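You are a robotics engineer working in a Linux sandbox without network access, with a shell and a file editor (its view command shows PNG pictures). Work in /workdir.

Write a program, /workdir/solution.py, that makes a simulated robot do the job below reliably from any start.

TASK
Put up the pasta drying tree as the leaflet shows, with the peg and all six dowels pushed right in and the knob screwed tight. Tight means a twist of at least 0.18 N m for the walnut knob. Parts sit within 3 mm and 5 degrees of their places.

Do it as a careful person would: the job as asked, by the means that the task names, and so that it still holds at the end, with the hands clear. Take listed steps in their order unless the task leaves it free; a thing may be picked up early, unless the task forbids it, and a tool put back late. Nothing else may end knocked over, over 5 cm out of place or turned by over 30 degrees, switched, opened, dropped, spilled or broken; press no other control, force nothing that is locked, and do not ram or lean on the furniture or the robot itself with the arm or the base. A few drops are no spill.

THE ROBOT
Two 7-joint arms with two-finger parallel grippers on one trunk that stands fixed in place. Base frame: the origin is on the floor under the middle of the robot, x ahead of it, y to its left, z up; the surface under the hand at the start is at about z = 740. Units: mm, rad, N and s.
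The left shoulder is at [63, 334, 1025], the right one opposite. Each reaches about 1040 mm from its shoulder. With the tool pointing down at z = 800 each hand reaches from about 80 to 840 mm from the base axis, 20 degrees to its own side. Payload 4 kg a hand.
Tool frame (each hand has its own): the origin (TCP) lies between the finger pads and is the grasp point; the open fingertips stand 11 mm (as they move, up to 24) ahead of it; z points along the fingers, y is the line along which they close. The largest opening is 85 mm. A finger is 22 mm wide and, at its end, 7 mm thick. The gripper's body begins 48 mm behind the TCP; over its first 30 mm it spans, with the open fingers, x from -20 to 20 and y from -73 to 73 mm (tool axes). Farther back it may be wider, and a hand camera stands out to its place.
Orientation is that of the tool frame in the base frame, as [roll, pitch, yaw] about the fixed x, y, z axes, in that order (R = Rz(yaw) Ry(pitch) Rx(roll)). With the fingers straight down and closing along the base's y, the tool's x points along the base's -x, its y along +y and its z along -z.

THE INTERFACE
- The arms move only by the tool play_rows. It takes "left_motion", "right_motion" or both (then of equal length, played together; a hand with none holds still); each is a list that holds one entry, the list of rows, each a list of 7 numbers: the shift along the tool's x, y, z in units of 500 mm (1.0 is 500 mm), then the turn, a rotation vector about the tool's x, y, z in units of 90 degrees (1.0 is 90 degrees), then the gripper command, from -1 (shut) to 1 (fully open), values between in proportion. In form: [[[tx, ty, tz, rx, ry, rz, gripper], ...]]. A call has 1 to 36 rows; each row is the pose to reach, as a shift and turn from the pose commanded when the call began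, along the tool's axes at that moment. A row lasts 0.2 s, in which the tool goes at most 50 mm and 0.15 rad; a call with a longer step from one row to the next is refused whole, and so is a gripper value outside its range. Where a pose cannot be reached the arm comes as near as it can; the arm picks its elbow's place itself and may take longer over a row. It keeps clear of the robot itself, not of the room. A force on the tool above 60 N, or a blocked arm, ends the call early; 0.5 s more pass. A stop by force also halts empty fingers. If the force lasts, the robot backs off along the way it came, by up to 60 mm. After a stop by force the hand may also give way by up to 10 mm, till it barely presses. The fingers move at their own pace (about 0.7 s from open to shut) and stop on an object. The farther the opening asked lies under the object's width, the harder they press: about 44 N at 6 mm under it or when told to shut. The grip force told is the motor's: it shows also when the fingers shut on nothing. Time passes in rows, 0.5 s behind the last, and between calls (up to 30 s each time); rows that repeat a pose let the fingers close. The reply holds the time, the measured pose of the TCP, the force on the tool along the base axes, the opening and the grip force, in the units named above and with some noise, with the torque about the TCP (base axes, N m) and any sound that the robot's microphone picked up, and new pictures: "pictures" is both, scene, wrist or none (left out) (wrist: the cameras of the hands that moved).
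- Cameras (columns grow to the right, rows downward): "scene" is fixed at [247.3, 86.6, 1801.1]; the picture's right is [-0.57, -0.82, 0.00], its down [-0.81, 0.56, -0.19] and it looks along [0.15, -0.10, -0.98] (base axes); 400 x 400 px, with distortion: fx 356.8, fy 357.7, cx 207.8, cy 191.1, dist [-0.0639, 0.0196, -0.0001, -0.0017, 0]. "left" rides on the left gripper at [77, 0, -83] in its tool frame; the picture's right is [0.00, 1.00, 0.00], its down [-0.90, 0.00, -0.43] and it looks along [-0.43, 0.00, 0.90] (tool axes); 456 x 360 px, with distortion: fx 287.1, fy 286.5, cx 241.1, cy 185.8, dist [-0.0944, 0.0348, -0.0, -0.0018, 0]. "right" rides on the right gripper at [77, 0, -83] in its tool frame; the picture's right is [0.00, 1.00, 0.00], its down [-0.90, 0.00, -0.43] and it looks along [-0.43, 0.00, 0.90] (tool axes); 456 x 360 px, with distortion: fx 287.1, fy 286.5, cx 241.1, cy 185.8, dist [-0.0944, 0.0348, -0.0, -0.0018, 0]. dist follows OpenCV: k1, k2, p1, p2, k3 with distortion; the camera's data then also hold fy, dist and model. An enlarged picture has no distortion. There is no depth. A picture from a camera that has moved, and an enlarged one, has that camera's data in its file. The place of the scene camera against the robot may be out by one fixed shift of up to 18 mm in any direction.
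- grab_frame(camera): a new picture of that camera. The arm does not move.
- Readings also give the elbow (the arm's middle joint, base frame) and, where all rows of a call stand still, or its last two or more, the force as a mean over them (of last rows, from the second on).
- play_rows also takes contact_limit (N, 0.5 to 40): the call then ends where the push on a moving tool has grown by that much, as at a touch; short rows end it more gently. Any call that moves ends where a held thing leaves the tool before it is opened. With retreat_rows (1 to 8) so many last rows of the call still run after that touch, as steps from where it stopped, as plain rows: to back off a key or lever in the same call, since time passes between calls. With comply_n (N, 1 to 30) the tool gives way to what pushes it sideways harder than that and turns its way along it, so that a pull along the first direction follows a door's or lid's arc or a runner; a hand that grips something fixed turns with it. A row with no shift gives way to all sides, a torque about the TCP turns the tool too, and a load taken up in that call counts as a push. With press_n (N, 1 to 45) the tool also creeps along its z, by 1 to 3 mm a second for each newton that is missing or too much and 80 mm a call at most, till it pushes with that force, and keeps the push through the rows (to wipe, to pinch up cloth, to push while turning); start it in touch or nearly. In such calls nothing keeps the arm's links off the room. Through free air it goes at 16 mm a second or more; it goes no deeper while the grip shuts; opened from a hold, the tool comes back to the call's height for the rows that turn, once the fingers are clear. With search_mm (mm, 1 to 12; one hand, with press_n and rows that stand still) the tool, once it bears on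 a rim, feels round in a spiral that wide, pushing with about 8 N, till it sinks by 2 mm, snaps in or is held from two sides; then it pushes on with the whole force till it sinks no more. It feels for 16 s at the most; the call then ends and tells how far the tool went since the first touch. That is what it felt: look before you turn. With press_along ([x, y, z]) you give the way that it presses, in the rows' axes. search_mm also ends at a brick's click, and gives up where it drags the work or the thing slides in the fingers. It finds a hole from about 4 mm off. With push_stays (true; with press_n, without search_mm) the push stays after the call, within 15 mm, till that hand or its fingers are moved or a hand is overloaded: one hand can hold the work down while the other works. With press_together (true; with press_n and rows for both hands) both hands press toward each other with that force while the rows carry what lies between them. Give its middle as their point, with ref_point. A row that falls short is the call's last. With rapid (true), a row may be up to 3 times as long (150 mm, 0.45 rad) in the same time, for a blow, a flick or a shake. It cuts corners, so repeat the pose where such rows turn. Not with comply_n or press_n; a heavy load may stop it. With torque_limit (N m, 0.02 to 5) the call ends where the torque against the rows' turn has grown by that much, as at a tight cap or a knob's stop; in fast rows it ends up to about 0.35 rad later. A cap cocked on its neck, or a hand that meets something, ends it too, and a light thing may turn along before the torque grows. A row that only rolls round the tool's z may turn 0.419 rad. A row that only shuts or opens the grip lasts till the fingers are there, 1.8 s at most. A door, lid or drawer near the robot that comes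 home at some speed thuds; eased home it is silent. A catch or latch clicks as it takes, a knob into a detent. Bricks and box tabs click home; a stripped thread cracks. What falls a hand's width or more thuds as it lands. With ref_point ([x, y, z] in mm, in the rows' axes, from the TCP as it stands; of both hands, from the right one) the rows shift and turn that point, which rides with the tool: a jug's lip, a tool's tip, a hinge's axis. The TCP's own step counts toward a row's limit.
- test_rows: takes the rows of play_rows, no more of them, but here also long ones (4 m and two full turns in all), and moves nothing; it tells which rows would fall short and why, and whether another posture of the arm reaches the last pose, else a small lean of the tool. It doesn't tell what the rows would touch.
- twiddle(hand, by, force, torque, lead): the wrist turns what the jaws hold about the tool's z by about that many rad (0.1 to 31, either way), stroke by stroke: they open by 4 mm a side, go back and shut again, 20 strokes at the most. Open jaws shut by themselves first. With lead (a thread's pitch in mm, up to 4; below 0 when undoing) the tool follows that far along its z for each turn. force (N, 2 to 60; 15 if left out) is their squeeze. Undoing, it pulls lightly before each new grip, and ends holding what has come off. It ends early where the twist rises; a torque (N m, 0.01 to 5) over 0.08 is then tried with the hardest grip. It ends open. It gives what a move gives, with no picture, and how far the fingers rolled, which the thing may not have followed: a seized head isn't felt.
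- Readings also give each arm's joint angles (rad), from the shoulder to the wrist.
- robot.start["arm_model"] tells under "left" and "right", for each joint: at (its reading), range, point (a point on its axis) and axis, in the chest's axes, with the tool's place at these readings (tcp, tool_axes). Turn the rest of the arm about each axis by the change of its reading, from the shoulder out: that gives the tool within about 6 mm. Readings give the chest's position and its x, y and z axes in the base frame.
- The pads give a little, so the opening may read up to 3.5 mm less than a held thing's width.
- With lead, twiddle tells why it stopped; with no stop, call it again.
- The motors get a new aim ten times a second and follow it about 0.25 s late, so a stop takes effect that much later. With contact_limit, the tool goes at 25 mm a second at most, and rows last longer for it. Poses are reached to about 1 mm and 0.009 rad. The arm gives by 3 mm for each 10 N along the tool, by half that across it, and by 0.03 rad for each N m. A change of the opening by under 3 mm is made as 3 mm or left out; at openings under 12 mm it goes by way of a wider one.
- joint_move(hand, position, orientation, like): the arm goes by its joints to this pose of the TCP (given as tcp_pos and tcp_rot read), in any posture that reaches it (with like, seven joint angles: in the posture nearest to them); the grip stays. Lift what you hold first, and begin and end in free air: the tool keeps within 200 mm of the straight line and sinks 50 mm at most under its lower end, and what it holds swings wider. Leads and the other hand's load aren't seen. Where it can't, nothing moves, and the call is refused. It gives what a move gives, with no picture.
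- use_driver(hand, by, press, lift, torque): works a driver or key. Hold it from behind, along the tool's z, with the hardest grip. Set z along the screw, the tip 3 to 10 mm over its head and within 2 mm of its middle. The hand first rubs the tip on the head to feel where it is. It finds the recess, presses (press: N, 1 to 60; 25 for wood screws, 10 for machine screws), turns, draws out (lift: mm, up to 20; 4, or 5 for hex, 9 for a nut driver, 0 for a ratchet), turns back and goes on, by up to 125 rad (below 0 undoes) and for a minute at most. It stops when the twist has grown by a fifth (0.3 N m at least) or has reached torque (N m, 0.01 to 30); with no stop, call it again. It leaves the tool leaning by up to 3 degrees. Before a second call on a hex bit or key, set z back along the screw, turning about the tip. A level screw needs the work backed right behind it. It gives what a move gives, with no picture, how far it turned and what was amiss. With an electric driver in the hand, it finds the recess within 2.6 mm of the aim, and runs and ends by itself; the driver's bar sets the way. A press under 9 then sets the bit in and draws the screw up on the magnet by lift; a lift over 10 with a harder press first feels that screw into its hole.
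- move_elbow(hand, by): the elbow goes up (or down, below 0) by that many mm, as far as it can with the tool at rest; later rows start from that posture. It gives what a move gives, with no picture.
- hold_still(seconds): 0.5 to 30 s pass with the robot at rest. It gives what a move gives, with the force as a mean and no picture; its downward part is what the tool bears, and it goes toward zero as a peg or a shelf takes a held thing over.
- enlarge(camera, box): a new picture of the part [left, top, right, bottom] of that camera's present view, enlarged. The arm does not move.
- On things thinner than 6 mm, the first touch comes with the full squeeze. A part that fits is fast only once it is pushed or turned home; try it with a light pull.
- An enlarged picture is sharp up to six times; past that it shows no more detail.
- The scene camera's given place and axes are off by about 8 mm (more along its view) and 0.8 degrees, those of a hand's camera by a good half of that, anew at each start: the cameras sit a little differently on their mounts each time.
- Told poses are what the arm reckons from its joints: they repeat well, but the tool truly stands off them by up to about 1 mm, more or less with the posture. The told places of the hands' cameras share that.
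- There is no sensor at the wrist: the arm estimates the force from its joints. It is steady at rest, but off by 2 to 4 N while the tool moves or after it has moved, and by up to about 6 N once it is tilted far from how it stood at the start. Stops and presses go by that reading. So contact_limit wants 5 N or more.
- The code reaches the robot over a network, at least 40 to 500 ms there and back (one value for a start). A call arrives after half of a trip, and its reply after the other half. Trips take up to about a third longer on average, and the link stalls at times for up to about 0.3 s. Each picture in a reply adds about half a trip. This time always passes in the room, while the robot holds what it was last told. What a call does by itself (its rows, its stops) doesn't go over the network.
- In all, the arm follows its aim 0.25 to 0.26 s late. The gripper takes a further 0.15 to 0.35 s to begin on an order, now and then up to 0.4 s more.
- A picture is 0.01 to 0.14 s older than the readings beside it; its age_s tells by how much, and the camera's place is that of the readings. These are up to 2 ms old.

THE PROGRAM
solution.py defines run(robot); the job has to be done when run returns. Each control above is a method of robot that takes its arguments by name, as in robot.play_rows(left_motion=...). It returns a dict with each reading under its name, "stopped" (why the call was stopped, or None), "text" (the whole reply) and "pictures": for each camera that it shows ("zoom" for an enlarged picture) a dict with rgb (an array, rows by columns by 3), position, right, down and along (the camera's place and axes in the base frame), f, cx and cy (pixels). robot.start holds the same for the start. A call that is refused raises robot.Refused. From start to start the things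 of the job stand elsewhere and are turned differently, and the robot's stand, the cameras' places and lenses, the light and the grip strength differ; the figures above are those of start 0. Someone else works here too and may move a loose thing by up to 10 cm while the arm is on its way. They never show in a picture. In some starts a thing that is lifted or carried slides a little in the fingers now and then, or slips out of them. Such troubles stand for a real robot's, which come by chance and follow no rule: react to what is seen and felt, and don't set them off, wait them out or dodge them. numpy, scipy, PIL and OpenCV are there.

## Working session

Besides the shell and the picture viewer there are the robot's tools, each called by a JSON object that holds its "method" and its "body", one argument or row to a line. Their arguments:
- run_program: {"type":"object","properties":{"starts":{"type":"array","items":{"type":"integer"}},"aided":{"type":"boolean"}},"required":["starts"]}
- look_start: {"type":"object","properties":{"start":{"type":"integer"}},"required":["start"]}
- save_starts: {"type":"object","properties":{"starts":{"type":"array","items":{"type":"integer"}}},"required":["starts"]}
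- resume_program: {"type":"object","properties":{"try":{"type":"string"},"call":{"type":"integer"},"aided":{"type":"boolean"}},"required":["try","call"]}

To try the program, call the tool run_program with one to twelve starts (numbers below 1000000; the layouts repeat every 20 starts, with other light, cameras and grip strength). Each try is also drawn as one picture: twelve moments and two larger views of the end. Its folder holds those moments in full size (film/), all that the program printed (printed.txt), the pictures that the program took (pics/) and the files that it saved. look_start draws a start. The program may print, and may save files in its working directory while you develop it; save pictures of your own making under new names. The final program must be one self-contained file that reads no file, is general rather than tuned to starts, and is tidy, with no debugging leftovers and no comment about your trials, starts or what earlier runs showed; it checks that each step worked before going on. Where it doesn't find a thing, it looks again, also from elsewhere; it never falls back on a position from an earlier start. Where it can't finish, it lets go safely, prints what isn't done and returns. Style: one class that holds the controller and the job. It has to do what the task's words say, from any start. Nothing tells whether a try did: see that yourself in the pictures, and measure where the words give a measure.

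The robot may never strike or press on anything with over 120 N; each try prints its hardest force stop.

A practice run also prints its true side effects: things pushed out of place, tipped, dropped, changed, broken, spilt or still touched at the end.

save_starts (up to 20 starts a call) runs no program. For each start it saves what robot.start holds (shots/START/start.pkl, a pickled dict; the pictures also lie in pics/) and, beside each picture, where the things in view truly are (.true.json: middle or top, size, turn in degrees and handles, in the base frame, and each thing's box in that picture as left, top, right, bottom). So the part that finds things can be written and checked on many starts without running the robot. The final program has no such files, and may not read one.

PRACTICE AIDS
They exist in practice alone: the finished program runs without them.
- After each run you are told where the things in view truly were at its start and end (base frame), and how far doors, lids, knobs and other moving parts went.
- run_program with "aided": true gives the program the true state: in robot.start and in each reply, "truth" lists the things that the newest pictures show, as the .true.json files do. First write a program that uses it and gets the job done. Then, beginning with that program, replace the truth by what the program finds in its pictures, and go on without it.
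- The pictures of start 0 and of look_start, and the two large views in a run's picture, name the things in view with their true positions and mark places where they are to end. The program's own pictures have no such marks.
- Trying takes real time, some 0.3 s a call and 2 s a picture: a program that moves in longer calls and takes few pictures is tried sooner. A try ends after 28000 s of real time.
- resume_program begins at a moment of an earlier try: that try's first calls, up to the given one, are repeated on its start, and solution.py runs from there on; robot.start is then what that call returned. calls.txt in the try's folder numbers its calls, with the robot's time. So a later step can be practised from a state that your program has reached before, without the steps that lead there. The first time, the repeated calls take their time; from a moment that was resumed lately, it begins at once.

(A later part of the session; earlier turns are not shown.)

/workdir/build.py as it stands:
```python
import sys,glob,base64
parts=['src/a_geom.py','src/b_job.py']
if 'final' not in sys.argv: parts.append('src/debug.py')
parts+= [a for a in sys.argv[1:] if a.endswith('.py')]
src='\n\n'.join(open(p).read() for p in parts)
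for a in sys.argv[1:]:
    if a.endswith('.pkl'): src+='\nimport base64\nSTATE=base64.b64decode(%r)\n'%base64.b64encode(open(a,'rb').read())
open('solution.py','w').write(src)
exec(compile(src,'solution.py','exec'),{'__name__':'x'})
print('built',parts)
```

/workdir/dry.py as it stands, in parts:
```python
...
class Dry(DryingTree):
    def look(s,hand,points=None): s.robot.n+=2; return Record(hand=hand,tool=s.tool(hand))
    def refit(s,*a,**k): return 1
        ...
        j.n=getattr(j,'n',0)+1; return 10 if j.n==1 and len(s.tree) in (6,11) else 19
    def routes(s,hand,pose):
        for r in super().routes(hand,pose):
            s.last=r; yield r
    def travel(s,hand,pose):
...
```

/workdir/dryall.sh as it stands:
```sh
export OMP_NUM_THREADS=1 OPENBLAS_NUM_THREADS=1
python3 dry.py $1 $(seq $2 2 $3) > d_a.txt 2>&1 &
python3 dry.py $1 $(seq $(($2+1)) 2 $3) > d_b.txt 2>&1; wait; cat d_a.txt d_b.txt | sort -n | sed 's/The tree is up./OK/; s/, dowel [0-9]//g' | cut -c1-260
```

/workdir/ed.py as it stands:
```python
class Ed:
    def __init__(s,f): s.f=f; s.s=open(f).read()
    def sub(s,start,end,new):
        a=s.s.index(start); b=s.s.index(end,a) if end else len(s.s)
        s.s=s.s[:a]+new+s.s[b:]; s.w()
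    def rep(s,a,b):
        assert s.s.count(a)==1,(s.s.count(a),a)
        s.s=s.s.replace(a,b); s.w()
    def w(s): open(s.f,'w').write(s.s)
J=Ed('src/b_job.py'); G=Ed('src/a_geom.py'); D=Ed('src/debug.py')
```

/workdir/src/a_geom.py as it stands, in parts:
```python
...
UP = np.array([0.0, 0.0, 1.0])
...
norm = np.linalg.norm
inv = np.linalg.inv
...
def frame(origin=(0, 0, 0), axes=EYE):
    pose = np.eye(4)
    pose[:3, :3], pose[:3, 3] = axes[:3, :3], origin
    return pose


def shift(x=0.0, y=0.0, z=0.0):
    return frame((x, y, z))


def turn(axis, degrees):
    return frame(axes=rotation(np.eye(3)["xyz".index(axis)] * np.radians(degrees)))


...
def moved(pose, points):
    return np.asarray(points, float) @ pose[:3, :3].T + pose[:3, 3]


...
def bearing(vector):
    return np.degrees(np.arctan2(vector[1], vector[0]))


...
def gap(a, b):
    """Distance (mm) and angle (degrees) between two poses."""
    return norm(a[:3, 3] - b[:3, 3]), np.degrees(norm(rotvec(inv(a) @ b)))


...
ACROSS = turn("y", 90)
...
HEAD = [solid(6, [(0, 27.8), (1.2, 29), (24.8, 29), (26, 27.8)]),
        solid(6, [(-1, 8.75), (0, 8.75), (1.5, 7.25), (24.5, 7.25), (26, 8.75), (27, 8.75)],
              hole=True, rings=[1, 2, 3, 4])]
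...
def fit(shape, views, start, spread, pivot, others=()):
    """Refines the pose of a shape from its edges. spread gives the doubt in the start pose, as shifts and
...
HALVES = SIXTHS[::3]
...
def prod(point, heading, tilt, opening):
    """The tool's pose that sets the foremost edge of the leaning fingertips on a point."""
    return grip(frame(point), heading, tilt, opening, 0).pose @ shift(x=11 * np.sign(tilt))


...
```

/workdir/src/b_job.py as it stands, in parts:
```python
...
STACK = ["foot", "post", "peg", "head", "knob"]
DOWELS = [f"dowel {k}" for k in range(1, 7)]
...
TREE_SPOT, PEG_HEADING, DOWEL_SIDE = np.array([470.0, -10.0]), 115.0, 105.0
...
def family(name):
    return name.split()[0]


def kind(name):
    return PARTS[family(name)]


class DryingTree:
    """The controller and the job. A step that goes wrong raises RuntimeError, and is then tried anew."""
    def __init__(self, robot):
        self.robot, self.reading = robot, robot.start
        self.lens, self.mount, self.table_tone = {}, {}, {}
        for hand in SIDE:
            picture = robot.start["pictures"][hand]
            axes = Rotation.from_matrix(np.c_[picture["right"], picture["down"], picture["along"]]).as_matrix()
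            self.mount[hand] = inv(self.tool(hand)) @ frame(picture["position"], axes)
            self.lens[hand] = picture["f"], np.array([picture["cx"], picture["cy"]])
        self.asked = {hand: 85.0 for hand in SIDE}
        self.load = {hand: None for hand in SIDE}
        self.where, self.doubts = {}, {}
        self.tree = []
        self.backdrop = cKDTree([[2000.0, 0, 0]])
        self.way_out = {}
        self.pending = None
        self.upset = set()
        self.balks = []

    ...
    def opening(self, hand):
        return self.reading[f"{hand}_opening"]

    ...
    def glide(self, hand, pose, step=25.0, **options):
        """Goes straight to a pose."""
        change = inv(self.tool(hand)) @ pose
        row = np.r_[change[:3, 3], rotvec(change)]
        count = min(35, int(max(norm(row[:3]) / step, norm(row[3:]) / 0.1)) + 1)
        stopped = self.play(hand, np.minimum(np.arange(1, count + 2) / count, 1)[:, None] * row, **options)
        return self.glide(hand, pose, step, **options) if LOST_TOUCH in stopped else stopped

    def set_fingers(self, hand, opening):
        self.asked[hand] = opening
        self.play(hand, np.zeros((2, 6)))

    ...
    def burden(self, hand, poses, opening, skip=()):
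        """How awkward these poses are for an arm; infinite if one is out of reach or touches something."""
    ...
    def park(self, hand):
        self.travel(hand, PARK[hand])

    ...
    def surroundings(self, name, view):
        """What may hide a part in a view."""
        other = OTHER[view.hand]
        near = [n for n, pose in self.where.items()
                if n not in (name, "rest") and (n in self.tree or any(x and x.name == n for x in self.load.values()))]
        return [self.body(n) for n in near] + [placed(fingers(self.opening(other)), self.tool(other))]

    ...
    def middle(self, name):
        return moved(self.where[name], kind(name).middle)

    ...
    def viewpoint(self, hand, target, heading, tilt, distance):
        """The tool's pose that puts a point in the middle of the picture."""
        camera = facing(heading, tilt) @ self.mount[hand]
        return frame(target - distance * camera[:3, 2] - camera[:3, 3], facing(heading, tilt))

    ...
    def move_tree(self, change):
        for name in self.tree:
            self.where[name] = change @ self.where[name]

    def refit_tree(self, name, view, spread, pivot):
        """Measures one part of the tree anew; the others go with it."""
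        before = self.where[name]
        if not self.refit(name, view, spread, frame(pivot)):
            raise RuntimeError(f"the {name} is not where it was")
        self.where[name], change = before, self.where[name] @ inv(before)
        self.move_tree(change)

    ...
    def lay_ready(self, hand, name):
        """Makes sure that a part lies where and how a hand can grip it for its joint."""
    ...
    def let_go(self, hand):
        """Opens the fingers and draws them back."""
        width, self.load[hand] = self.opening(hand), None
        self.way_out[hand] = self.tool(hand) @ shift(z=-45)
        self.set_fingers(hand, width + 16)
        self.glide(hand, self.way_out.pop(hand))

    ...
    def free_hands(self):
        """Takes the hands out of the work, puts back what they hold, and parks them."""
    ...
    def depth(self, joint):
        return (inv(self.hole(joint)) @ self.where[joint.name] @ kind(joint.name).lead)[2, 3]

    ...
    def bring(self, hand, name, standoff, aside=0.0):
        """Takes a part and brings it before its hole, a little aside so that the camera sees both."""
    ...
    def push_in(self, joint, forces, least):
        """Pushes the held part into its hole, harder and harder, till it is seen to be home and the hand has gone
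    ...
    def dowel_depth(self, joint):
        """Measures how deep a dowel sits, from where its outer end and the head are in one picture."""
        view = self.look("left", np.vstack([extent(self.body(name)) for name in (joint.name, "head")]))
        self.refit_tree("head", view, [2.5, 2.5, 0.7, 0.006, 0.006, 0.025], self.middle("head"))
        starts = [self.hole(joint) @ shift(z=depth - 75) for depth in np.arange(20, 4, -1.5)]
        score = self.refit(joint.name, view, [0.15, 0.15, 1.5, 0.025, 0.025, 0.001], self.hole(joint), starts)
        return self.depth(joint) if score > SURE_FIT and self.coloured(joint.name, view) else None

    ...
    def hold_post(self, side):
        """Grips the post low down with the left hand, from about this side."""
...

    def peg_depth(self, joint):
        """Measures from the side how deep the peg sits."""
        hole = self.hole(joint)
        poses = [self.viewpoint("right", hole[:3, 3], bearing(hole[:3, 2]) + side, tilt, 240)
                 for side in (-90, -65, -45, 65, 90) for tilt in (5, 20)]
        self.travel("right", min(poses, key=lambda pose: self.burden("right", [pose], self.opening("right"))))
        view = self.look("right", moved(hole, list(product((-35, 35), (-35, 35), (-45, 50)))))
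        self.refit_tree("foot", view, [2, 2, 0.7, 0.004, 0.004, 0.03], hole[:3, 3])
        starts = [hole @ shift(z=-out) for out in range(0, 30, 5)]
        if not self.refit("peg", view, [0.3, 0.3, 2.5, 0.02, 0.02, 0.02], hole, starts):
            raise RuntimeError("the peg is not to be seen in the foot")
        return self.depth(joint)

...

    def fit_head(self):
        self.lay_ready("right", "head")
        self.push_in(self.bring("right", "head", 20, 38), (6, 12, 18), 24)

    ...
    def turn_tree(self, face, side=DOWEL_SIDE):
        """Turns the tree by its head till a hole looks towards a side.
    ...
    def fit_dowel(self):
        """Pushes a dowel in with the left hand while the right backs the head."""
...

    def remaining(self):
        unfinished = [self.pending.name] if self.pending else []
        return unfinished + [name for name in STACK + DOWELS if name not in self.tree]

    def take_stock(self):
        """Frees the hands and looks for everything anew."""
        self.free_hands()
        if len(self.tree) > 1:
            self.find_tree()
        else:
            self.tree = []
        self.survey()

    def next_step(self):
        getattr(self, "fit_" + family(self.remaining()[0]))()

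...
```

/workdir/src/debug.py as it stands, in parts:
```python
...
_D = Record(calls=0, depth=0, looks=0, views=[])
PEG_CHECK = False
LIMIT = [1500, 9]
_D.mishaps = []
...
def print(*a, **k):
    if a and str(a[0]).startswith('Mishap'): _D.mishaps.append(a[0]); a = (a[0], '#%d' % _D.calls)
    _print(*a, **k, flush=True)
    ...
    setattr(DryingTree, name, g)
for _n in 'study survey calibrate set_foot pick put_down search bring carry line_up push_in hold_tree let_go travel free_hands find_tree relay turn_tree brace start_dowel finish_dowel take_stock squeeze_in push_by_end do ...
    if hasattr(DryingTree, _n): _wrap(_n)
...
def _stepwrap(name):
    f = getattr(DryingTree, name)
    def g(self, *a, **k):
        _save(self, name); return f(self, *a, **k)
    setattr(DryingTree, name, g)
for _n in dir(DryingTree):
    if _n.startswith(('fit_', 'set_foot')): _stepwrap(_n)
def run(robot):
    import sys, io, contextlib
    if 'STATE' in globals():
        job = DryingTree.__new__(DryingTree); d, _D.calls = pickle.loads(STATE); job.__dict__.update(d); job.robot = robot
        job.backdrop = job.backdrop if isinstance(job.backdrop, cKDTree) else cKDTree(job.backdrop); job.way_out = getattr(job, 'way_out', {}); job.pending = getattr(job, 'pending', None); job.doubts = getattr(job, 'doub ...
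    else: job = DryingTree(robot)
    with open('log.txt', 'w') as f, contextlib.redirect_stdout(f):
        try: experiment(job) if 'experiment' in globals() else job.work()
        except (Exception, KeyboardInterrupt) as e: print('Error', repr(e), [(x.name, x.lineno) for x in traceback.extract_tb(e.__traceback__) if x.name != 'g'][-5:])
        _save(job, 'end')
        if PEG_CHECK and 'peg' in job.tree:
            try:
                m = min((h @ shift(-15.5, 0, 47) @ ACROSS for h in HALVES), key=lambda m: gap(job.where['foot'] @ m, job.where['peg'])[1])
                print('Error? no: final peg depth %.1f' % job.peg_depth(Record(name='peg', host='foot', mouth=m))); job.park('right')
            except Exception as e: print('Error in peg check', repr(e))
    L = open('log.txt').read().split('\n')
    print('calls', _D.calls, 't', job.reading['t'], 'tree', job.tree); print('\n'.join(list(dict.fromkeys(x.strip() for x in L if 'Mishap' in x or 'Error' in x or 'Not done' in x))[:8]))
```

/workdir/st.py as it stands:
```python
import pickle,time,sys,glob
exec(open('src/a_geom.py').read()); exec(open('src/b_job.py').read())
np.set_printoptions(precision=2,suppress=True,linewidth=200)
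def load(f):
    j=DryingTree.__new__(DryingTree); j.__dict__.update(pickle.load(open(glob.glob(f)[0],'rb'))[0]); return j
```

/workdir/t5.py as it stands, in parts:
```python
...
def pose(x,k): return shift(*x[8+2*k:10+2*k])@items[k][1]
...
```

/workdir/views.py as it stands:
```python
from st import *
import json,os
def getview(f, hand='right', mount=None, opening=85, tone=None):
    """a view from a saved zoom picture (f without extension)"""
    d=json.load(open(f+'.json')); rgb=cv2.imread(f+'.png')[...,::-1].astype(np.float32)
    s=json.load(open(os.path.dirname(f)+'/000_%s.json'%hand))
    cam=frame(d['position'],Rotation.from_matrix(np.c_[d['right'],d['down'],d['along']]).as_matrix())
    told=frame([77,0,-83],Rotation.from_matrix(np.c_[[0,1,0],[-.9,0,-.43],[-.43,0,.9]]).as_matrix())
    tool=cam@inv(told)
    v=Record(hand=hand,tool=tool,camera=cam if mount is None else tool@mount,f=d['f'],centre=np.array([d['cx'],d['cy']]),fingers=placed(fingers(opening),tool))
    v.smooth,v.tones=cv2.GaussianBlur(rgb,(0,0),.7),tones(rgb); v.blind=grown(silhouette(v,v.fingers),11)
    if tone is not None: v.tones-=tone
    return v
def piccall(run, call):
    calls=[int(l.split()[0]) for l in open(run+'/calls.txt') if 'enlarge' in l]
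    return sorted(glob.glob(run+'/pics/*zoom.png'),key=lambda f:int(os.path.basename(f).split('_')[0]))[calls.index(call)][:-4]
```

```bash
cd /workdir && cat > t41.py <<'EOF'
from views import *
import collections
res=collections.defaultdict(list)
fs=[f for f in sorted(glob.glob('runs/040_start*/state_*fit_dowel.pkl'))]
for f in fs[int(sys.argv[1])::4]:
    j=load(f); run=os.path.dirname(f); n=int(os.path.basename(f).split('_')[1])
    if j.tree[-1] not in DOWELS or j.pending: continue
    calls=[int(l.split()[0]) for l in open(run+'/calls.txt') if 'enlarge' in l and int(l.split()[0])<=n]
    if n-calls[-1]>4: continue
    v=getview(piccall(run,calls[-1]),'left',j.mount['left'],26)
    others=j.surroundings('head',v); H=j.where['head']
    ref=fit(HEAD,[v],H,[1.5,1.5,.7,.006,.006,.025],frame(j.middle('head')),others)
    way=(j.middle(j.tree[-1])-j.middle('head')); way/=norm(way)
    for spread in ((2.5,2.5),(2.5,5),(3,6)):
        for off in (-3,0,3,6,9,12):
            r=fit(HEAD,[v],frame(-off*way)@ref.pose,[*spread,.7,.006,.006,.025],frame(j.middle('head')),others)
            res[spread,off].append((gap(r.pose@shift(z=13),ref.pose@shift(z=13))[0],r.score,ref.score))
for k,v in res.items():
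    v=np.array(v); print(k,len(v),'err med %.2f max %.2f'%(np.median(v[:,0]),v[:,0].max()),'wrong accepted',((v[:,0]>1)&(v[:,1]>.4)).sum(),'rejected',(v[:,1]<=.4).sum(),'score %.2f ref %.2f'%tuple(np.median(v[:,1:],0)))
EOF
export OMP_NUM_THREADS=1 OPENBLAS_NUM_THREADS=1; (timeout 550 python3 t41.py 0 > d_a.txt 2>&1 & timeout 550 python3 t41.py 1 > d_b.txt 2>&1; wait); cat d_a.txt d_b.txt
```

```text
((2.5, 2.5), -3) 17 err med 0.09 max 3.00 wrong accepted 0 rejected 1 score 0.70 ref 0.71
((2.5, 2.5), 0) 17 err med 0.07 max 0.34 wrong accepted 0 rejected 1 score 0.71 ref 0.71
((2.5, 2.5), 3) 17 err med 0.18 max 3.00 wrong accepted 0 rejected 1 score 0.71 ref 0.71
((2.5, 2.5), 6) 17 err med 0.28 max 6.00 wrong accepted 0 rejected 1 score 0.71 ref 0.71
((2.5, 2.5), 9) 17 err med 0.58 max 9.00 wrong accepted 3 rejected 4 score 0.65 ref 0.71
((2.5, 2.5), 12) 17 err med 11.65 max 14.74 wrong accepted 0 rejected 17 score 0.31 ref 0.71
((2.5, 5), -3) 17 err med 0.09 max 3.00 wrong accepted 0 rejected 1 score 0.70 ref 0.71
((2.5, 5), 0) 17 err med 0.06 max 0.34 wrong accepted 0 rejected 1 score 0.70 ref 0.71
((2.5, 5), 3) 17 err med 0.08 max 3.00 wrong accepted 0 rejected 1 score 0.71 ref 0.71
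((2.5, 5), 6) 17 err med 0.12 max 6.00 wrong accepted 0 rejected 1 score 0.72 ref 0.71
((2.5, 5), 9) 17 err med 0.13 max 9.00 wrong accepted 0 rejected 1 score 0.71 ref 0.71
((2.5, 5), 12) 17 err med 0.17 max 12.00 wrong accepted 0 rejected 1 score 0.71 ref 0.71
((3, 6), -3) 17 err med 0.09 max 3.00 wrong accepted 0 rejected 1 score 0.69 ref 0.71
((3, 6), 0) 17 err med 0.07 max 0.35 wrong accepted 0 rejected 1 score 0.70 ref 0.71
((3, 6), 3) 17 err med 0.08 max 3.00 wrong accepted 0 rejected 1 score 0.70 ref 0.71
((3, 6), 6) 17 err med 0.10 max 6.00 wrong accepted 0 rejected 1 score 0.71 ref 0.71
((3, 6), 9) 17 err med 0.11 max 9.00 wrong accepted 0 rejected 1 score 0.71 ref 0.71
((3, 6), 12) 17 err med 0.12 max 12.00 wrong accepted 0 rejected 1 score 0.71 ref 0.71
((2.5, 2.5), -3) 13 err med 0.09 max 0.20 wrong accepted 0 rejected 0 score 0.70 ref 0.70
((2.5, 2.5), 0) 13 err med 0.10 max 0.25 wrong accepted 0 rejected 0 score 0.70 ref 0.70
((2.5, 2.5), 3) 13 err med 0.21 max 0.35 wrong accepted 0 rejected 0 score 0.71 ref 0.70
((2.5, 2.5), 6) 13 err med 0.32 max 0.56 wrong accepted 0 rejected 0 score 0.70 ref 0.70
((2.5, 2.5), 9) 13 err med 0.49 max 6.12 wrong accepted 0 rejected 1 score 0.70 ref 0.70
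((2.5, 2.5), 12) 13 err med 11.49 max 14.76 wrong accepted 0 rejected 13 score 0.30 ref 0.70
((2.5, 5), -3) 13 err med 0.10 max 0.24 wrong accepted 0 rejected 0 score 0.70 ref 0.70
((2.5, 5), 0) 13 err med 0.11 max 0.24 wrong accepted 0 rejected 0 score 0.71 ref 0.70
((2.5, 5), 3) 13 err med 0.11 max 0.28 wrong accepted 0 rejected 0 score 0.70 ref 0.70
((2.5, 5), 6) 13 err med 0.12 max 0.30 wrong accepted 0 rejected 0 score 0.71 ref 0.70
((2.5, 5), 9) 13 err med 0.18 max 0.31 wrong accepted 0 rejected 0 score 0.70 ref 0.70
((2.5, 5), 12) 13 err med 0.21 max 0.35 wrong accepted 0 rejected 0 score 0.71 ref 0.70
((3, 6), -3) 13 err med 0.10 max 0.22 wrong accepted 0 rejected 0 score 0.70 ref 0.70
((3, 6), 0) 13 err med 0.10 max 0.24 wrong accepted 0 rejected 0 score 0.70 ref 0.70
((3, 6), 3) 13 err med 0.11 max 0.27 wrong accepted 0 rejected 0 score 0.71 ref 0.70
((3, 6), 6) 13 err med 0.12 max 0.28 wrong accepted 0 rejected 0 score 0.71 ref 0.70
((3, 6), 9) 13 err med 0.13 max 0.30 wrong accepted 0 rejected 0 score 0.71 ref 0.70
((3, 6), 12) 13 err med 0.16 max 0.31 wrong accepted 0 rejected 0 score 0.70 ref 0.70
```

```bash
cd /workdir && cat > t42.py <<'EOF'
from st import *
for f in sorted(glob.glob('runs/040_start*/state_*end.pkl')):
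    j=load(f)
    m=min((h @ shift(-15.5, 0, 47) @ ACROSS for h in HALVES), key=lambda m: gap(j.where['foot'] @ m, j.where['peg'])[1])
    hole=j.where['foot']@m
    print(f.split('/')[1],j.middle('foot')[:2].round(),'peg looks to %.0f'%bearing(-hole[:3,2]))
    def rays(j,pose,hole):
        r=np.linspace(moved(hole,[0,0,-15]),(pose@j.mount['right'])[:3,3],80)
        return min(kind(n).cloud.query(moved(inv(j.where[n]),r))[0].min() for n in j.tree[3:])
    for side0 in (None,-75):
        if side0: j.move_tree(frame(j.middle('foot'))@turn('z',side0-bearing(-hole[:3,2]))@frame(-j.middle('foot'))); hole=j.where['foot']@m
        o=[]
        for side in (-110,-90,-65,-45,65,90,110):
            for tilt,d in ((5,240),(20,240),(-10,360),(0,380),(30,300),(40,300)):
                p=j.viewpoint('right',hole[:3,3],bearing(hole[:3,2])+side,tilt,d); b=j.burden('right',[p],50)
                if b<np.inf: o.append((b,f'{side}/{tilt}/{d}:b{b:.1f},r{rays(j,p,hole):.0f}'))
        print('   ',side0,' '.join(x for _,x in sorted(o)[:9]))
    for side0 in (-65,-80,-95,-110):
        j.move_tree(frame(j.middle('foot'))@turn('z',side0-bearing(-hole[:3,2]))@frame(-j.middle('foot'))); hole=j.where['foot']@m
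        way=hole[:3,2]; end=moved(j.where['peg'],[0,0,-22]); o=[]
        for a,t in ((0,48),(0,54),(0,60),(30,30),(-30,30),(30,45),(-30,45)):
            touch=prod(end+3*UP,bearing(way)+a,t,0); clear=frame(20*UP-20*way)@touch
            o.append(f'{a}/{t}: {j.burden("right",[clear,frame(-8*way)@touch],0):.1f}')
        print('    nudge',side0,' | '.join(o))
EOF
timeout 550 python3 t42.py
```

```text
040_start33 [456.  86.] peg looks to -14
    None -65/0/380:b0.1,r6 -45/40/300:b0.1,r116 -45/0/380:b0.1,r36 65/-10/360:b0.1,r11 90/-10/360:b0.1,r2 -65/40/300:b0.1,r99 110/-10/360:b0.1,r12 -90/30/300:b0.2,r90 -90/0/380:b0.2,r19
    -75 -90/0/380:b0.1,r19 -110/0/380:b0.1,r29 65/-10/360:b0.1,r11 -65/0/380:b0.1,r6 90/-10/360:b0.1,r2 110/-10/360:b0.1,r12 -90/30/300:b0.2,r90 -110/-10/360:b0.3,r13 -90/-10/360:b0.4,r2
    nudge -65 0/48: 0.3 | 0/54: 0.4 | 0/60: 1.2 | 30/30: 1.3 | -30/30: 0.7 | 30/45: 0.4 | -30/45: 0.5
    nudge -80 0/48: 0.3 | 0/54: 0.4 | 0/60: 1.2 | 30/30: 1.3 | -30/30: 0.7 | 30/45: 0.4 | -30/45: 0.9
    nudge -95 0/48: 0.6 | 0/54: 0.8 | 0/60: 1.7 | 30/30: 1.3 | -30/30: 0.6 | 30/45: 0.4 | -30/45: 1.2
    nudge -110 0/48: 0.9 | 0/54: 1.1 | 0/60: 2.1 | 30/30: 1.3 | -30/30: 0.7 | 30/45: 0.4 | -30/45: 1.5
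040_start35 [427.  -2.] peg looks to -14
    None -65/0/380:b0.1,r6 -45/0/380:b0.1,r35 110/0/380:b0.1,r31 -45/40/300:b0.1,r115 -45/-10/360:b0.1,r27 90/0/380:b0.1,r16 -90/0/380:b0.1,r19 65/-10/360:b0.1,r12 -65/-10/360:b0.1,r10
    -75 65/0/380:b0.1,r9 -110/0/380:b0.1,r29 -90/0/380:b0.1,r19 90/0/380:b0.1,r16 110/0/380:b0.1,r31 65/-10/360:b0.1,r12 -65/0/380:b0.1,r6 -90/-10/360:b0.2,r2 90/-10/360:b0.2,r2
    nudge -65 0/48: 0.3 | 0/54: 0.4 | 0/60: 1.3 | 30/30: 1.1 | -30/30: 0.7 | 30/45: 0.4 | -30/45: 0.5
    nudge -80 0/48: 0.3 | 0/54: 0.4 | 0/60: 1.3 | 30/30: 1.1 | -30/30: 1.1 | 30/45: 0.4 | -30/45: 1.6
    nudge -95 0/48: 0.7 | 0/54: 0.7 | 0/60: 1.6 | 30/30: 1.1 | -30/30: 1.4 | 30/45: 0.4 | -30/45: inf
    nudge -110 0/48: inf | 0/54: inf | 0/60: inf | 30/30: 1.1 | -30/30: 1.7 | 30/45: 0.4 | -30/45: inf
040_start44 [517.  13.] peg looks to -14
    None -90/40/300:b0.1,r119 -65/0/380:b0.1,r7 -90/0/380:b0.1,r18 -45/40/300:b0.1,r115 65/-10/360:b0.1,r11 -65/40/300:b0.1,r99 -45/0/380:b0.1,r37 90/-10/360:b0.1,r2 110/-10/360:b0.2,r12
    -75 -90/0/380:b0.1,r18 -110/0/380:b0.1,r30 65/-10/360:b0.1,r11 90/-10/360:b0.1,r2 110/-10/360:b0.2,r12 -45/0/380:b0.3,r37 -65/0/380:b0.4,r7 -110/-10/360:b0.4,r13 -90/30/300:b0.4,r89
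    nudge -65 0/48: 0.3 | 0/54: 0.4 | 0/60: 1.1 | 30/30: 0.7 | -30/30: 0.9 | 30/45: 0.9 | -30/45: 0.4
    nudge -80 0/48: 0.3 | 0/54: 0.4 | 0/60: 1.1 | 30/30: 0.7 | -30/30: 1.0 | 30/45: 0.4 | -30/45: 0.8
    nudge -95 0/48: 0.3 | 0/54: 0.4 | 0/60: 1.1 | 30/30: 0.7 | -30/30: 1.0 | 30/45: 0.4 | -30/45: 0.9
    nudge -110 0/48: 1.0 | 0/54: 0.9 | 0/60: 1.5 | 30/30: 0.7 | -30/30: 1.0 | 30/45: 0.4 | -30/45: 1.4
040_start45 [499. -33.] peg looks to -14
    None -65/0/380:b0.1,r5 -90/0/380:b0.1,r19 -45/0/380:b0.1,r34 -90/40/300:b0.1,r120 -45/40/300:b0.1,r113 65/-10/360:b0.1,r12 -45/-10/360:b0.1,r26 -65/40/300:b0.1,r98 90/-10/360:b0.1,r2
    -75 -110/0/380:b0.1,r29 -90/0/380:b0.1,r19 65/-10/360:b0.1,r12 90/-10/360:b0.1,r2 110/-10/360:b0.2,r12 65/0/380:b0.2,r9 -45/0/380:b0.2,r34 -110/-10/360:b0.2,r12 -90/-10/360:b0.3,r3
    nudge -65 0/48: 0.3 | 0/54: 0.4 | 0/60: 0.9 | 30/30: 0.6 | -30/30: 1.3 | 30/45: 0.5 | -30/45: 0.4
    nudge -80 0/48: 0.3 | 0/54: 0.4 | 0/60: 0.9 | 30/30: 0.6 | -30/30: 1.5 | 30/45: 0.4 | -30/45: 0.9
    nudge -95 0/48: 0.3 | 0/54: 0.4 | 0/60: 0.9 | 30/30: 0.6 | -30/30: 1.6 | 30/45: 0.4 | -30/45: 1.3
    nudge -110 0/48: 1.3 | 0/54: 1.5 | 0/60: 1.6 | 30/30: 0.6 | -30/30: 1.8 | 30/45: 0.4 | -30/45: inf
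040_start46 [486. -48.] peg looks to -15
    None -65/0/380:b0.1,r7 -45/0/380:b0.1,r36 -90/0/380:b0.1,r17 -45/40/300:b0.1,r115 110/0/380:b0.1,r31 -45/-10/360:b0.1,r28 -90/40/300:b0.1,r118 65/-10/360:b0.1,r12 90/0/380:b0.1,r16
    -75 -110/0/380:b0.1,r30 -90/0/380:b0.1,r17 65/0/380:b0.1,r9 65/-10/360:b0.1,r12 90/0/380:b0.1,r16 110/0/380:b0.2,r31 90/-10/360:b0.2,r3 110/-10/360:b0.2,r11 -45/0/380:b0.2,r36
    nudge -65 0/48: 0.3 | 0/54: 0.4 | 0/60: 1.1 | 30/30: 2.4 | -30/30: 0.5 | 30/45: 0.4 | -30/45: 0.4
    nudge -80 0/48: 0.3 | 0/54: 0.4 | 0/60: 1.1 | 30/30: 2.4 | -30/30: 0.6 | 30/45: 0.4 | -30/45: 1.0
    nudge -95 0/48: 0.3 | 0/54: 0.4 | 0/60: 1.1 | 30/30: 2.4 | -30/30: 0.9 | 30/45: 0.4 | -30/45: 1.6
    nudge -110 0/48: 1.5 | 0/54: 1.6 | 0/60: 2.0 | 30/30: 2.4 | -30/30: 1.2 | 30/45: 0.4 | -30/45: inf
040_start47 [506.  55.] peg looks to -14
    None -65/0/380:b0.1,r6 -45/40/300:b0.1,r116 -90/0/380:b0.1,r19 -90/40/300:b0.1,r120 65/-10/360:b0.1,r12 -45/0/380:b0.1,r36 -65/40/300:b0.2,r100 90/-10/360:b0.2,r2 110/-10/360:b0.2,r13
    -75 -90/0/380:b0.1,r19 -110/0/380:b0.1,r29 65/-10/360:b0.1,r12 90/-10/360:b0.2,r2 110/-10/360:b0.2,r13 -65/0/380:b0.3,r6 -90/30/300:b0.3,r91 -45/0/380:b0.4,r36 -110/-10/360:b0.5,r13
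    nudge -65 0/48: 0.3 | 0/54: 0.4 | 0/60: 1.4 | 30/30: 0.7 | -30/30: 0.9 | 30/45: 0.8 | -30/45: 0.5
    nudge -80 0/48: 0.3 | 0/54: 0.4 | 0/60: 1.4 | 30/30: 0.7 | -30/30: 1.1 | 30/45: 0.4 | -30/45: 0.8
    nudge -95 0/48: 0.3 | 0/54: 0.4 | 0/60: 1.4 | 30/30: 0.7 | -30/30: 1.0 | 30/45: 0.4 | -30/45: 0.8
    nudge -110 0/48: 0.8 | 0/54: 0.7 | 0/60: 1.7 | 30/30: 0.7 | -30/30: 0.9 | 30/45: 0.4 | -30/45: 1.2
040_start48 [462. -22.] peg looks to -14
    None -65/0/380:b0.1,r8 -45/0/380:b0.1,r38 -45/40/300:b0.1,r119 -90/0/380:b0.1,r18 -45/-10/360:b0.1,r28 65/-10/360:b0.1,r12 110/0/380:b0.1,r30 90/-10/360:b0.1,r1 -65/-10/360:b0.1,r10
    -75 -110/0/380:b0.1,r30 -90/0/380:b0.1,r18 65/0/380:b0.1,r9 65/-10/360:b0.1,r12 90/-10/360:b0.1,r1 110/-10/360:b0.1,r13 -110/-10/360:b0.1,r14 90/0/380:b0.2,r17 -90/-10/360:b0.2,r2
    nudge -65 0/48: 0.3 | 0/54: 0.4 | 0/60: 1.0 | 30/30: 1.7 | -30/30: 0.6 | 30/45: 0.4 | -30/45: 0.4
    nudge -80 0/48: 0.3 | 0/54: 0.4 | 0/60: 1.0 | 30/30: 1.7 | -30/30: 0.9 | 30/45: 0.4 | -30/45: 1.3
    nudge -95 0/48: 0.4 | 0/54: 0.4 | 0/60: 1.0 | 30/30: 1.7 | -30/30: 1.1 | 30/45: 0.4 | -30/45: inf
    nudge -110 0/48: 1.4 | 0/54: 1.4 | 0/60: 2.0 | 30/30: 1.7 | -30/30: 1.4 | 30/45: 0.4 | -30/45: inf
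040_start49 [478.  50.] peg looks to -14
    None -65/0/380:b0.1,r8 -45/40/300:b0.1,r117 -90/0/380:b0.1,r18 65/-10/360:b0.1,r11 -45/0/380:b0.1,r38 90/-10/360:b0.1,r2 -65/40/300:b0.1,r99 110/-10/360:b0.1,r12 -90/40/300:b0.2,r118
    -75 -110/0/380:b0.1,r31 -90/0/380:b0.1,r18 65/-10/360:b0.1,r11 90/-10/360:b0.1,r2 110/-10/360:b0.1,r12 -65/0/380:b0.2,r8 -110/-10/360:b0.3,r14 -90/-10/360:b0.4,r1 -90/30/300:b0.4,r89
    nudge -65 0/48: 0.3 | 0/54: 0.4 | 0/60: 1.0 | 30/30: 1.0 | -30/30: 0.8 | 30/45: 0.4 | -30/45: 0.5
    nudge -80 0/48: 0.3 | 0/54: 0.4 | 0/60: 1.0 | 30/30: 1.0 | -30/30: 1.0 | 30/45: 0.4 | -30/45: 1.0
    nudge -95 0/48: 0.4 | 0/54: 0.4 | 0/60: 1.0 | 30/30: 1.0 | -30/30: 0.9 | 30/45: 0.4 | -30/45: 1.2
    nudge -110 0/48: 0.9 | 0/54: 1.0 | 0/60: 1.6 | 30/30: 1.0 | -30/30: 0.9 | 30/45: 0.4 | -30/45: 1.7
040_start50 [453. -65.] peg looks to -15
    None -65/0/380:b0.1,r8 110/0/380:b0.1,r31 -45/0/380:b0.1,r37 90/0/380:b0.1,r16 65/0/380:b0.1,r10 -45/40/300:b0.1,r116 -90/0/380:b0.1,r17 -45/-10/360:b0.1,r28 65/-10/360:b0.1,r12
    -75 65/0/380:b0.1,r10 -110/0/380:b0.1,r30 110/0/380:b0.1,r31 90/0/380:b0.1,r16 -90/0/380:b0.1,r17 65/-10/360:b0.1,r12 90/-10/360:b0.2,r2 -45/0/380:b0.2,r37 -90/-10/360:b0.3,r2
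    nudge -65 0/48: 0.3 | 0/54: 0.4 | 0/60: 1.0 | 30/30: 1.2 | -30/30: 0.7 | 30/45: 0.4 | -30/45: 0.4
    nudge -80 0/48: 0.3 | 0/54: 0.4 | 0/60: 1.0 | 30/30: 1.2 | -30/30: 1.0 | 30/45: 0.4 | -30/45: 1.5
    nudge -95 0/48: 0.4 | 0/54: 0.4 | 0/60: 1.0 | 30/30: 1.2 | -30/30: 1.5 | 30/45: 0.4 | -30/45: inf
    nudge -110 0/48: 1.7 | 0/54: 1.5 | 0/60: 2.1 | 30/30: 1.2 | -30/30: inf | 30/45: 0.4 | -30/45: inf
040_start51 [502. -26.] peg looks to -14
    None -65/0/380:b0.1,r8 -45/0/380:b0.1,r38 -90/0/380:b0.1,r18 -45/40/300:b0.1,r118 -90/40/300:b0.1,r118 -45/-10/360:b0.1,r28 65/-10/360:b0.1,r12 -65/40/300:b0.2,r101 90/-10/360:b0.2,r2
    -75 -110/0/380:b0.1,r29 -90/0/380:b0.1,r18 65/-10/360:b0.1,r12 90/-10/360:b0.2,r2 65/0/380:b0.2,r9 110/-10/360:b0.2,r13 -110/-10/360:b0.3,r13 -45/0/380:b0.3,r38 -90/-10/360:b0.3,r2
    nudge -65 0/48: 0.3 | 0/54: 0.4 | 0/60: 1.1 | 30/30: 0.9 | -30/30: 0.7 | 30/45: 0.5 | -30/45: 0.4
    nudge -80 0/48: 0.3 | 0/54: 0.4 | 0/60: 1.1 | 30/30: 0.9 | -30/30: 0.9 | 30/45: 0.4 | -30/45: 0.9
    nudge -95 0/48: 0.3 | 0/54: 0.4 | 0/60: 1.1 | 30/30: 0.9 | -30/30: 1.0 | 30/45: 0.4 | -30/45: 1.2
    nudge -110 0/48: 1.3 | 0/54: 1.5 | 0/60: 1.8 | 30/30: 0.9 | -30/30: 1.2 | 30/45: 0.4 | -30/45: inf
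040_start52 [413. -61.] peg looks to -14
    None -65/0/380:b0.1,r6 110/0/380:b0.1,r30 90/0/380:b0.1,r19 -45/0/380:b0.1,r36 65/0/380:b0.1,r7 -45/40/300:b0.1,r118 -45/-10/360:b0.1,r28 -90/0/380:b0.1,r20 -65/-10/360:b0.1,r9
    -75 65/0/380:b0.1,r7 90/0/380:b0.1,r19 -90/0/380:b0.1,r20 -110/0/380:b0.1,r29 110/0/380:b0.1,r30 65/-10/360:b0.1,r11 -90/-10/360:b0.1,r3 90/-10/360:b0.1,r2 -110/-10/360:b0.1,r15
    nudge -65 0/48: 0.3 | 0/54: 0.4 | 0/60: 0.9 | 30/30: inf | -30/30: 0.6 | 30/45: 0.4 | -30/45: 0.6
    nudge -80 0/48: 0.3 | 0/54: 0.4 | 0/60: 0.9 | 30/30: inf | -30/30: 1.5 | 30/45: 0.4 | -30/45: 2.1
    nudge -95 0/48: 0.8 | 0/54: 0.8 | 0/60: 1.2 | 30/30: inf | -30/30: inf | 30/45: 0.4 | -30/45: inf
    nudge -110 0/48: inf | 0/54: inf | 0/60: inf | 30/30: inf | -30/30: inf | 30/45: 0.5 | -30/45: inf
040_start53 [447.  78.] peg looks to -15
    None -65/0/380:b0.1,r7 -45/0/380:b0.1,r37 -45/40/300:b0.1,r117 -45/-10/360:b0.2,r28 65/-10/360:b0.2,r12 -90/0/380:b0.2,r18 90/-10/360:b0.3,r2 -65/-10/360:b0.3,r11 110/-10/360:b0.4,r13
    -75 -110/0/380:b0.1,r30 -90/0/380:b0.1,r18 -65/0/380:b0.1,r7 65/-10/360:b0.2,r12 65/0/380:b0.2,r9 90/-10/360:b0.3,r2 -110/-10/360:b0.3,r13 -90/-10/360:b0.3,r2 110/-10/360:b0.4,r13
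    nudge -65 0/48: 0.3 | 0/54: 0.4 | 0/60: 1.0 | 30/30: 0.8 | -30/30: 0.9 | 30/45: 0.4 | -30/45: 0.5
    nudge -80 0/48: 0.3 | 0/54: 0.4 | 0/60: 1.0 | 30/30: 0.8 | -30/30: 0.9 | 30/45: 0.4 | -30/45: 1.0
    nudge -95 0/48: 0.7 | 0/54: 0.9 | 0/60: 1.5 | 30/30: 0.8 | -30/30: 0.9 | 30/45: 0.4 | -30/45: 1.4
    nudge -110 0/48: 1.0 | 0/54: 1.3 | 0/60: 2.0 | 30/30: 0.8 | -30/30: 1.0 | 30/45: 0.4 | -30/45: 1.7
```

```bash
cd /workdir && python3 - <<'EOF'
from ed import *
J.rep('''        self.refit_tree("head", view, [2.5, 2.5, 0.7, 0.006, 0.006, 0.025], self.middle("head"))''',
      '''        self.refit_tree("head", view, [2.5, 5.5, 0.7, 0.006, 0.006, 0.025], self.middle("head"))''')
J.rep('''        self.pending = None
        self.upset = set()''','''        self.pending, self.peg_joint, self.checked = None, None, False
        self.upset = set()''')
J.sub('    def peg_depth(self, joint):','    def fit_head(self):','''    def peg_offset(self):
        """Measures, from above and aside, by how much the peg stands out of its seat."""
        hole = self.hole(self.peg_joint)
        poses = [self.viewpoint("right", hole[:3, 3], bearing(hole[:3, 2]) + side, 0, 380) for side in (-90, 90)]
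        self.travel("right", min(poses, key=lambda pose: self.burden("right", [pose], self.opening("right"))))
        view = self.look("right", moved(hole, list(product((-35, 35), (-35, 35), (-45, 50)))))
        self.refit_tree("foot", view, [3, 3, 0.7, 0.004, 0.004, 0.04], hole[:3, 3])
        starts = [self.hole(self.peg_joint) @ shift(z=-out) for out in range(0, 30, 5)]
        if not self.refit("peg", view, [0.3, 0.3, 2.5, 0.02, 0.02, 0.02], hole, starts):
            raise RuntimeError("the peg is not to be seen in the foot")
        return kind("peg").depth - self.depth(self.peg_joint)

    def nudge_peg(self, force):
        """Pushes the peg by its end with the shut fingers, which lean so as to pass under any dowels."""
        way, end = self.hole(self.peg_joint)[:3, 2], moved(self.where["peg"], [0, 0, -22])
        reach, away = kind("peg").depth - self.depth(self.peg_joint) + 0.6 * force, frame(20 * UP - 20 * way)
        touch = min((prod(end + 2 * UP, bearing(way), tilt, 0) for tilt in (30, 48)),
                    key=lambda pose: self.burden("right", [away @ pose, frame(-8 * way) @ pose], 0))
        self.set_fingers("right", 0)
        self.travel("right", away @ touch)
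        self.way_out["right"] = away @ touch
        self.glide("right", frame(-8 * way) @ touch)
        self.glide("right", frame(reach * way) @ touch, step=2, contact_limit=force)
        self.glide("right", self.way_out.pop("right"))
        self.set_fingers("right", 50)

    def fit_peg(self):
        """Pushes the peg in with the right hand while the left holds the post; if need be again, and harder."""
        if not self.pending:
            self.lay_ready("right", "peg")
            self.peg_joint = self.bring("right", "peg", 8)
        joint = self.peg_joint
        self.hold_post(bearing(self.hole(joint)[:3, 2]))
        if self.pending:
            joint.force = min(joint.force + 12, 36)
            self.nudge_peg(joint.force)
        else:
            self.push_in(joint, (11, 16, 22), 12)
        self.pending = joint
        self.let_go("left")
        self.park("left")
        if self.peg_offset() > 1.2:
            raise RuntimeError("the peg is not right in")
        self.pending = None

''')
J.sub('    def remaining(self):','    def take_stock(self):','''    def check_peg(self):
        """The work on the head can walk the peg out. If it has, the peg is turned towards the right hand and
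        pushed home again."""
        self.free_hands()
        if self.peg_offset() > 0.8:
            self.turn_tree(inv(self.where["head"]) @ self.hole(self.peg_joint), PEG_HEADING - 180)
            self.peg_offset()
            self.nudge_peg(12)
            if self.peg_offset() > 1.2:
                raise RuntimeError("the peg is not right in")
        self.checked = True

    def remaining(self):
        unfinished = [self.pending.name] if self.pending else []
        missing = [name for name in STACK + DOWELS if name not in self.tree]
        return unfinished + missing + ([] if self.checked else ["check of the peg"])

''')
J.rep('''        getattr(self, "fit_" + family(self.remaining()[0]))()''',
'''        steps = {"foot": self.fit_foot, "post": self.fit_post, "peg": self.fit_peg, "head": self.fit_head,
                 "knob": self.fit_knob, "dowel": self.fit_dowel, "check": self.check_peg}
        steps[family(self.remaining()[0])]()''')
D.rep('dowel_end peg_depth nudge_peg','dowel_end peg_offset check_peg nudge_peg')
D.rep("if _n.startswith(('fit_', 'set_foot')): _stepwrap(_n)","if _n.startswith(('fit_', 'set_foot', 'check_peg')): _stepwrap(_n)")
D.sub("        if PEG_CHECK and","    L = open('log.txt')","")
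D.rep("PEG_CHECK = False\n","")
D.rep("job.balks = getattr(job, 'balks', [])\n","""job.balks = getattr(job, 'balks', [])
        if not hasattr(job, 'checked'):
            job.checked, job.peg_joint = False, None
            if 'peg' in job.tree: job.peg_joint = Record(name='peg', host='foot', force=0, hand='right', mouth=min((h @ shift(-15.5, 0, 47) @ ACROSS for h in HALVES), key=lambda m: gap(job.where['foot'] @ m, job.where['peg'])[1]))
""")
s=open('dry.py').read()
s=s.replace("    def routes(s,hand,pose):","    def peg_offset(s):\n        super().peg_offset(); s.npeg=getattr(s,'npeg',0)+1; return 2 if s.npeg in (1,3) else 0\n    def nudge_peg(s,f): s.robot.width['right']=0; super().nudge_peg(f)\n    def routes(s,hand,pose):")
open('dry.py','w').write(s)
EOF
timeout 575 bash dryall.sh 1 0 9
```

```text
0 93s 509 [521. -22.] Mishap: the peg is not right in. | OK []
1 105s 514 [450.  19.] Mishap: the peg is not right in. | OK ['right slack -0 to [485. -57. 817.] (11)', 'right slack -0 to [ 378.  -31. 1046.] (11)']
2 33s 480 [380. -53.] Mishap: the peg is not right in. | OK ['post toll']
3 143s 525 [425. -25.] Mishap: the peg is not right in. | OK ['right slack -4 to [432. -39. 941.] (1)']
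4 80s 510 [515.   5.] Mishap: the peg is not right in. | OK []
5 76s 499 [517.  -3.] Mishap: the peg is not right in. | OK ['post toll']
6 69s 540 [485. -55.] Mishap: the peg is not right in. | OK ['relay head', 'relay peg']
7 114s 526 [507.  45.] Mishap: the peg is not right in. | OK ['left jump 2.7 at [ 429.  334. 1110.]']
8 110s 531 [461. -31.] Mishap: the peg is not right in. | OK ['left jump 2.2 at [ 458.  292. 1110.]', 'relay peg']
9 82s 514 [485.  35.] Mishap: the peg is not right in. | OK ['relay peg']
```

```bash
cd /workdir && timeout 575 bash dryall.sh 1 10 19
```

```text
10 77s 505 [515. -25.] Mishap: the peg is not right in. | OK []
11 125s 503 [500. -39.] Mishap: the peg is not right in. | OK ['post toll']
12 64s 512 [414. -72.] Mishap: the peg is not right in. | OK ['post toll']
13 73s 507 [440.  80.] Mishap: the peg is not right in. | OK ['right slack -0 to [475.   4. 817.] (11)', 'right slack -0 to [ 367.   28. 1045.] (11)']
14 79s 500 [498.  34.] Mishap: the peg is not right in. | OK ['post toll', 'relay knob', 'knob toll']
15 107s 530 [425. -10.] Mishap: the peg is not right in. | OK []
16 77s 496 [336.  45.] Mishap: the peg is not right in. | OK ['right slack -1 to [371. -31. 818.] (11)', 'right slack -1 to [ 264.   -6. 1047.] (11)']
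17 66s 519 [515. -25.] Mishap: the peg is not right in. | OK []
18 98s 504 [485.  35.] Mishap: the peg is not right in. | OK []
19 112s 522 [499. -37.] Mishap: the peg is not right in. | OK ['post toll', 'relay peg']
```

```bash
cd /workdir && cat > e14.py <<'EOF'
_po = DryingTree.peg_offset
def _forced(self):
    r = _po(self); _D.pegs = getattr(_D, 'pegs', []) + [round(r, 2)]; print('Error? no: peg offsets', _D.pegs)
    return max(r, 1) if len(_D.pegs) == 1 else r
DryingTree.peg_offset = _forced
EOF
ls runs/040_start{44,52,45}/*end.pkl; tail -2 runs/040_start44/calls.txt; python3 build.py e14.py runs/040_start44/state_591_end.pkl
```

```text
runs/040_start44/state_591_end.pkl
runs/040_start45/state_624_end.pkl
runs/040_start52/state_677_end.pkl
590 1325.9 s play_rows
591 1331.6 s joint_move
built ['src/a_geom.py', 'src/b_job.py', 'src/debug.py', 'e14.py']
```

{"method": "resume_program", "body": {
  "try": "040_start44",
  "call": 591
}}

```text
start 44: the program ran to its end; ended at 1436 s after 33 calls; force stops 0; side effects: none; picture: runs/043_start44/film.png
truly, at the start (base frame, mm): marble foot middle [549.0, 26.0, 773.0], turned 160.0 degrees; beech post middle [524.0, -268.0, 751.0], turned -12.0 degrees; walnut peg middle [337.0, -82.0, 748.0], turned 43.0 degrees; walnut head middle [331.0, 50.0, 753.0], turned -43.0 degrees; beech dowel middle [487.0, 436.0, 761.0], turned 18.0 degrees; beech dowel middle [497.0, 403.0, 761.0], turned 18.0 degrees; beech dowel middle [508.0, 371.0, 761.0], turned 18.0 degrees; beech dowel middle [519.0, 339.0, 761.0], turned 18.0 degrees; beech dowel middle [529.0, 307.0, 761.0], turned 18.0 degrees; beech dowel middle [540.0, 274.0, 761.0], turned 18.0 degrees; walnut knob middle [651.0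, -123.0, 754.0], turned 111.0 degrees; dowel rest middle [513.0, 355.0, 750.0], turned -72.0 degrees; leaflet middle [841.0, 88.0, 873.0], turned -101.0 degrees
truly, at the end (base frame, mm): marble foot middle [516.0, 12.0, 773.0], turned -153.0 degrees; beech post middle [516.0, 12.0, 880.0], turned -155.0 degrees; walnut peg middle [519.0, 6.0, 787.0], turned 26.0 degrees; walnut head middle [516.0, 12.0, 969.0], turned 25.0 degrees; beech dowel middle [565.0, 81.0, 970.0], turned 55.0 degrees; beech dowel middle [601.0, 5.0, 970.0], turned -4.0 degrees; beech dowel middle [552.0, -66.0, 970.0], turned -65.0 degrees; beech dowel middle [469.0, -59.0, 968.0], turned 56.0 degrees; beech dowel middle [432.0, 19.0, 969.0], turned -5.0 degrees; beech dowel middle [480.0, 88.0, 969.0], turned -64.0 degrees; walnut knob middle [516.0, 12.0, 996.0], turned 52.0 degrees; dowel rest middle [513.0, 356.0, 750.0], turned -72.0 degrees
calls 624 t 1435.8 tree ['foot', 'post', 'peg', 'head', 'knob', 'dowel 3', 'dowel 1', 'dowel 4', 'dowel 2', 'dowel 6', 'dowel 5']
Error? no: peg offsets [np.float64(1.19)]
Error? no: peg offsets [np.float64(1.19), np.float64(1.22)]
Error? no: peg offsets [np.float64(1.19), np.float64(1.22), np.float64(0.42)]
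```

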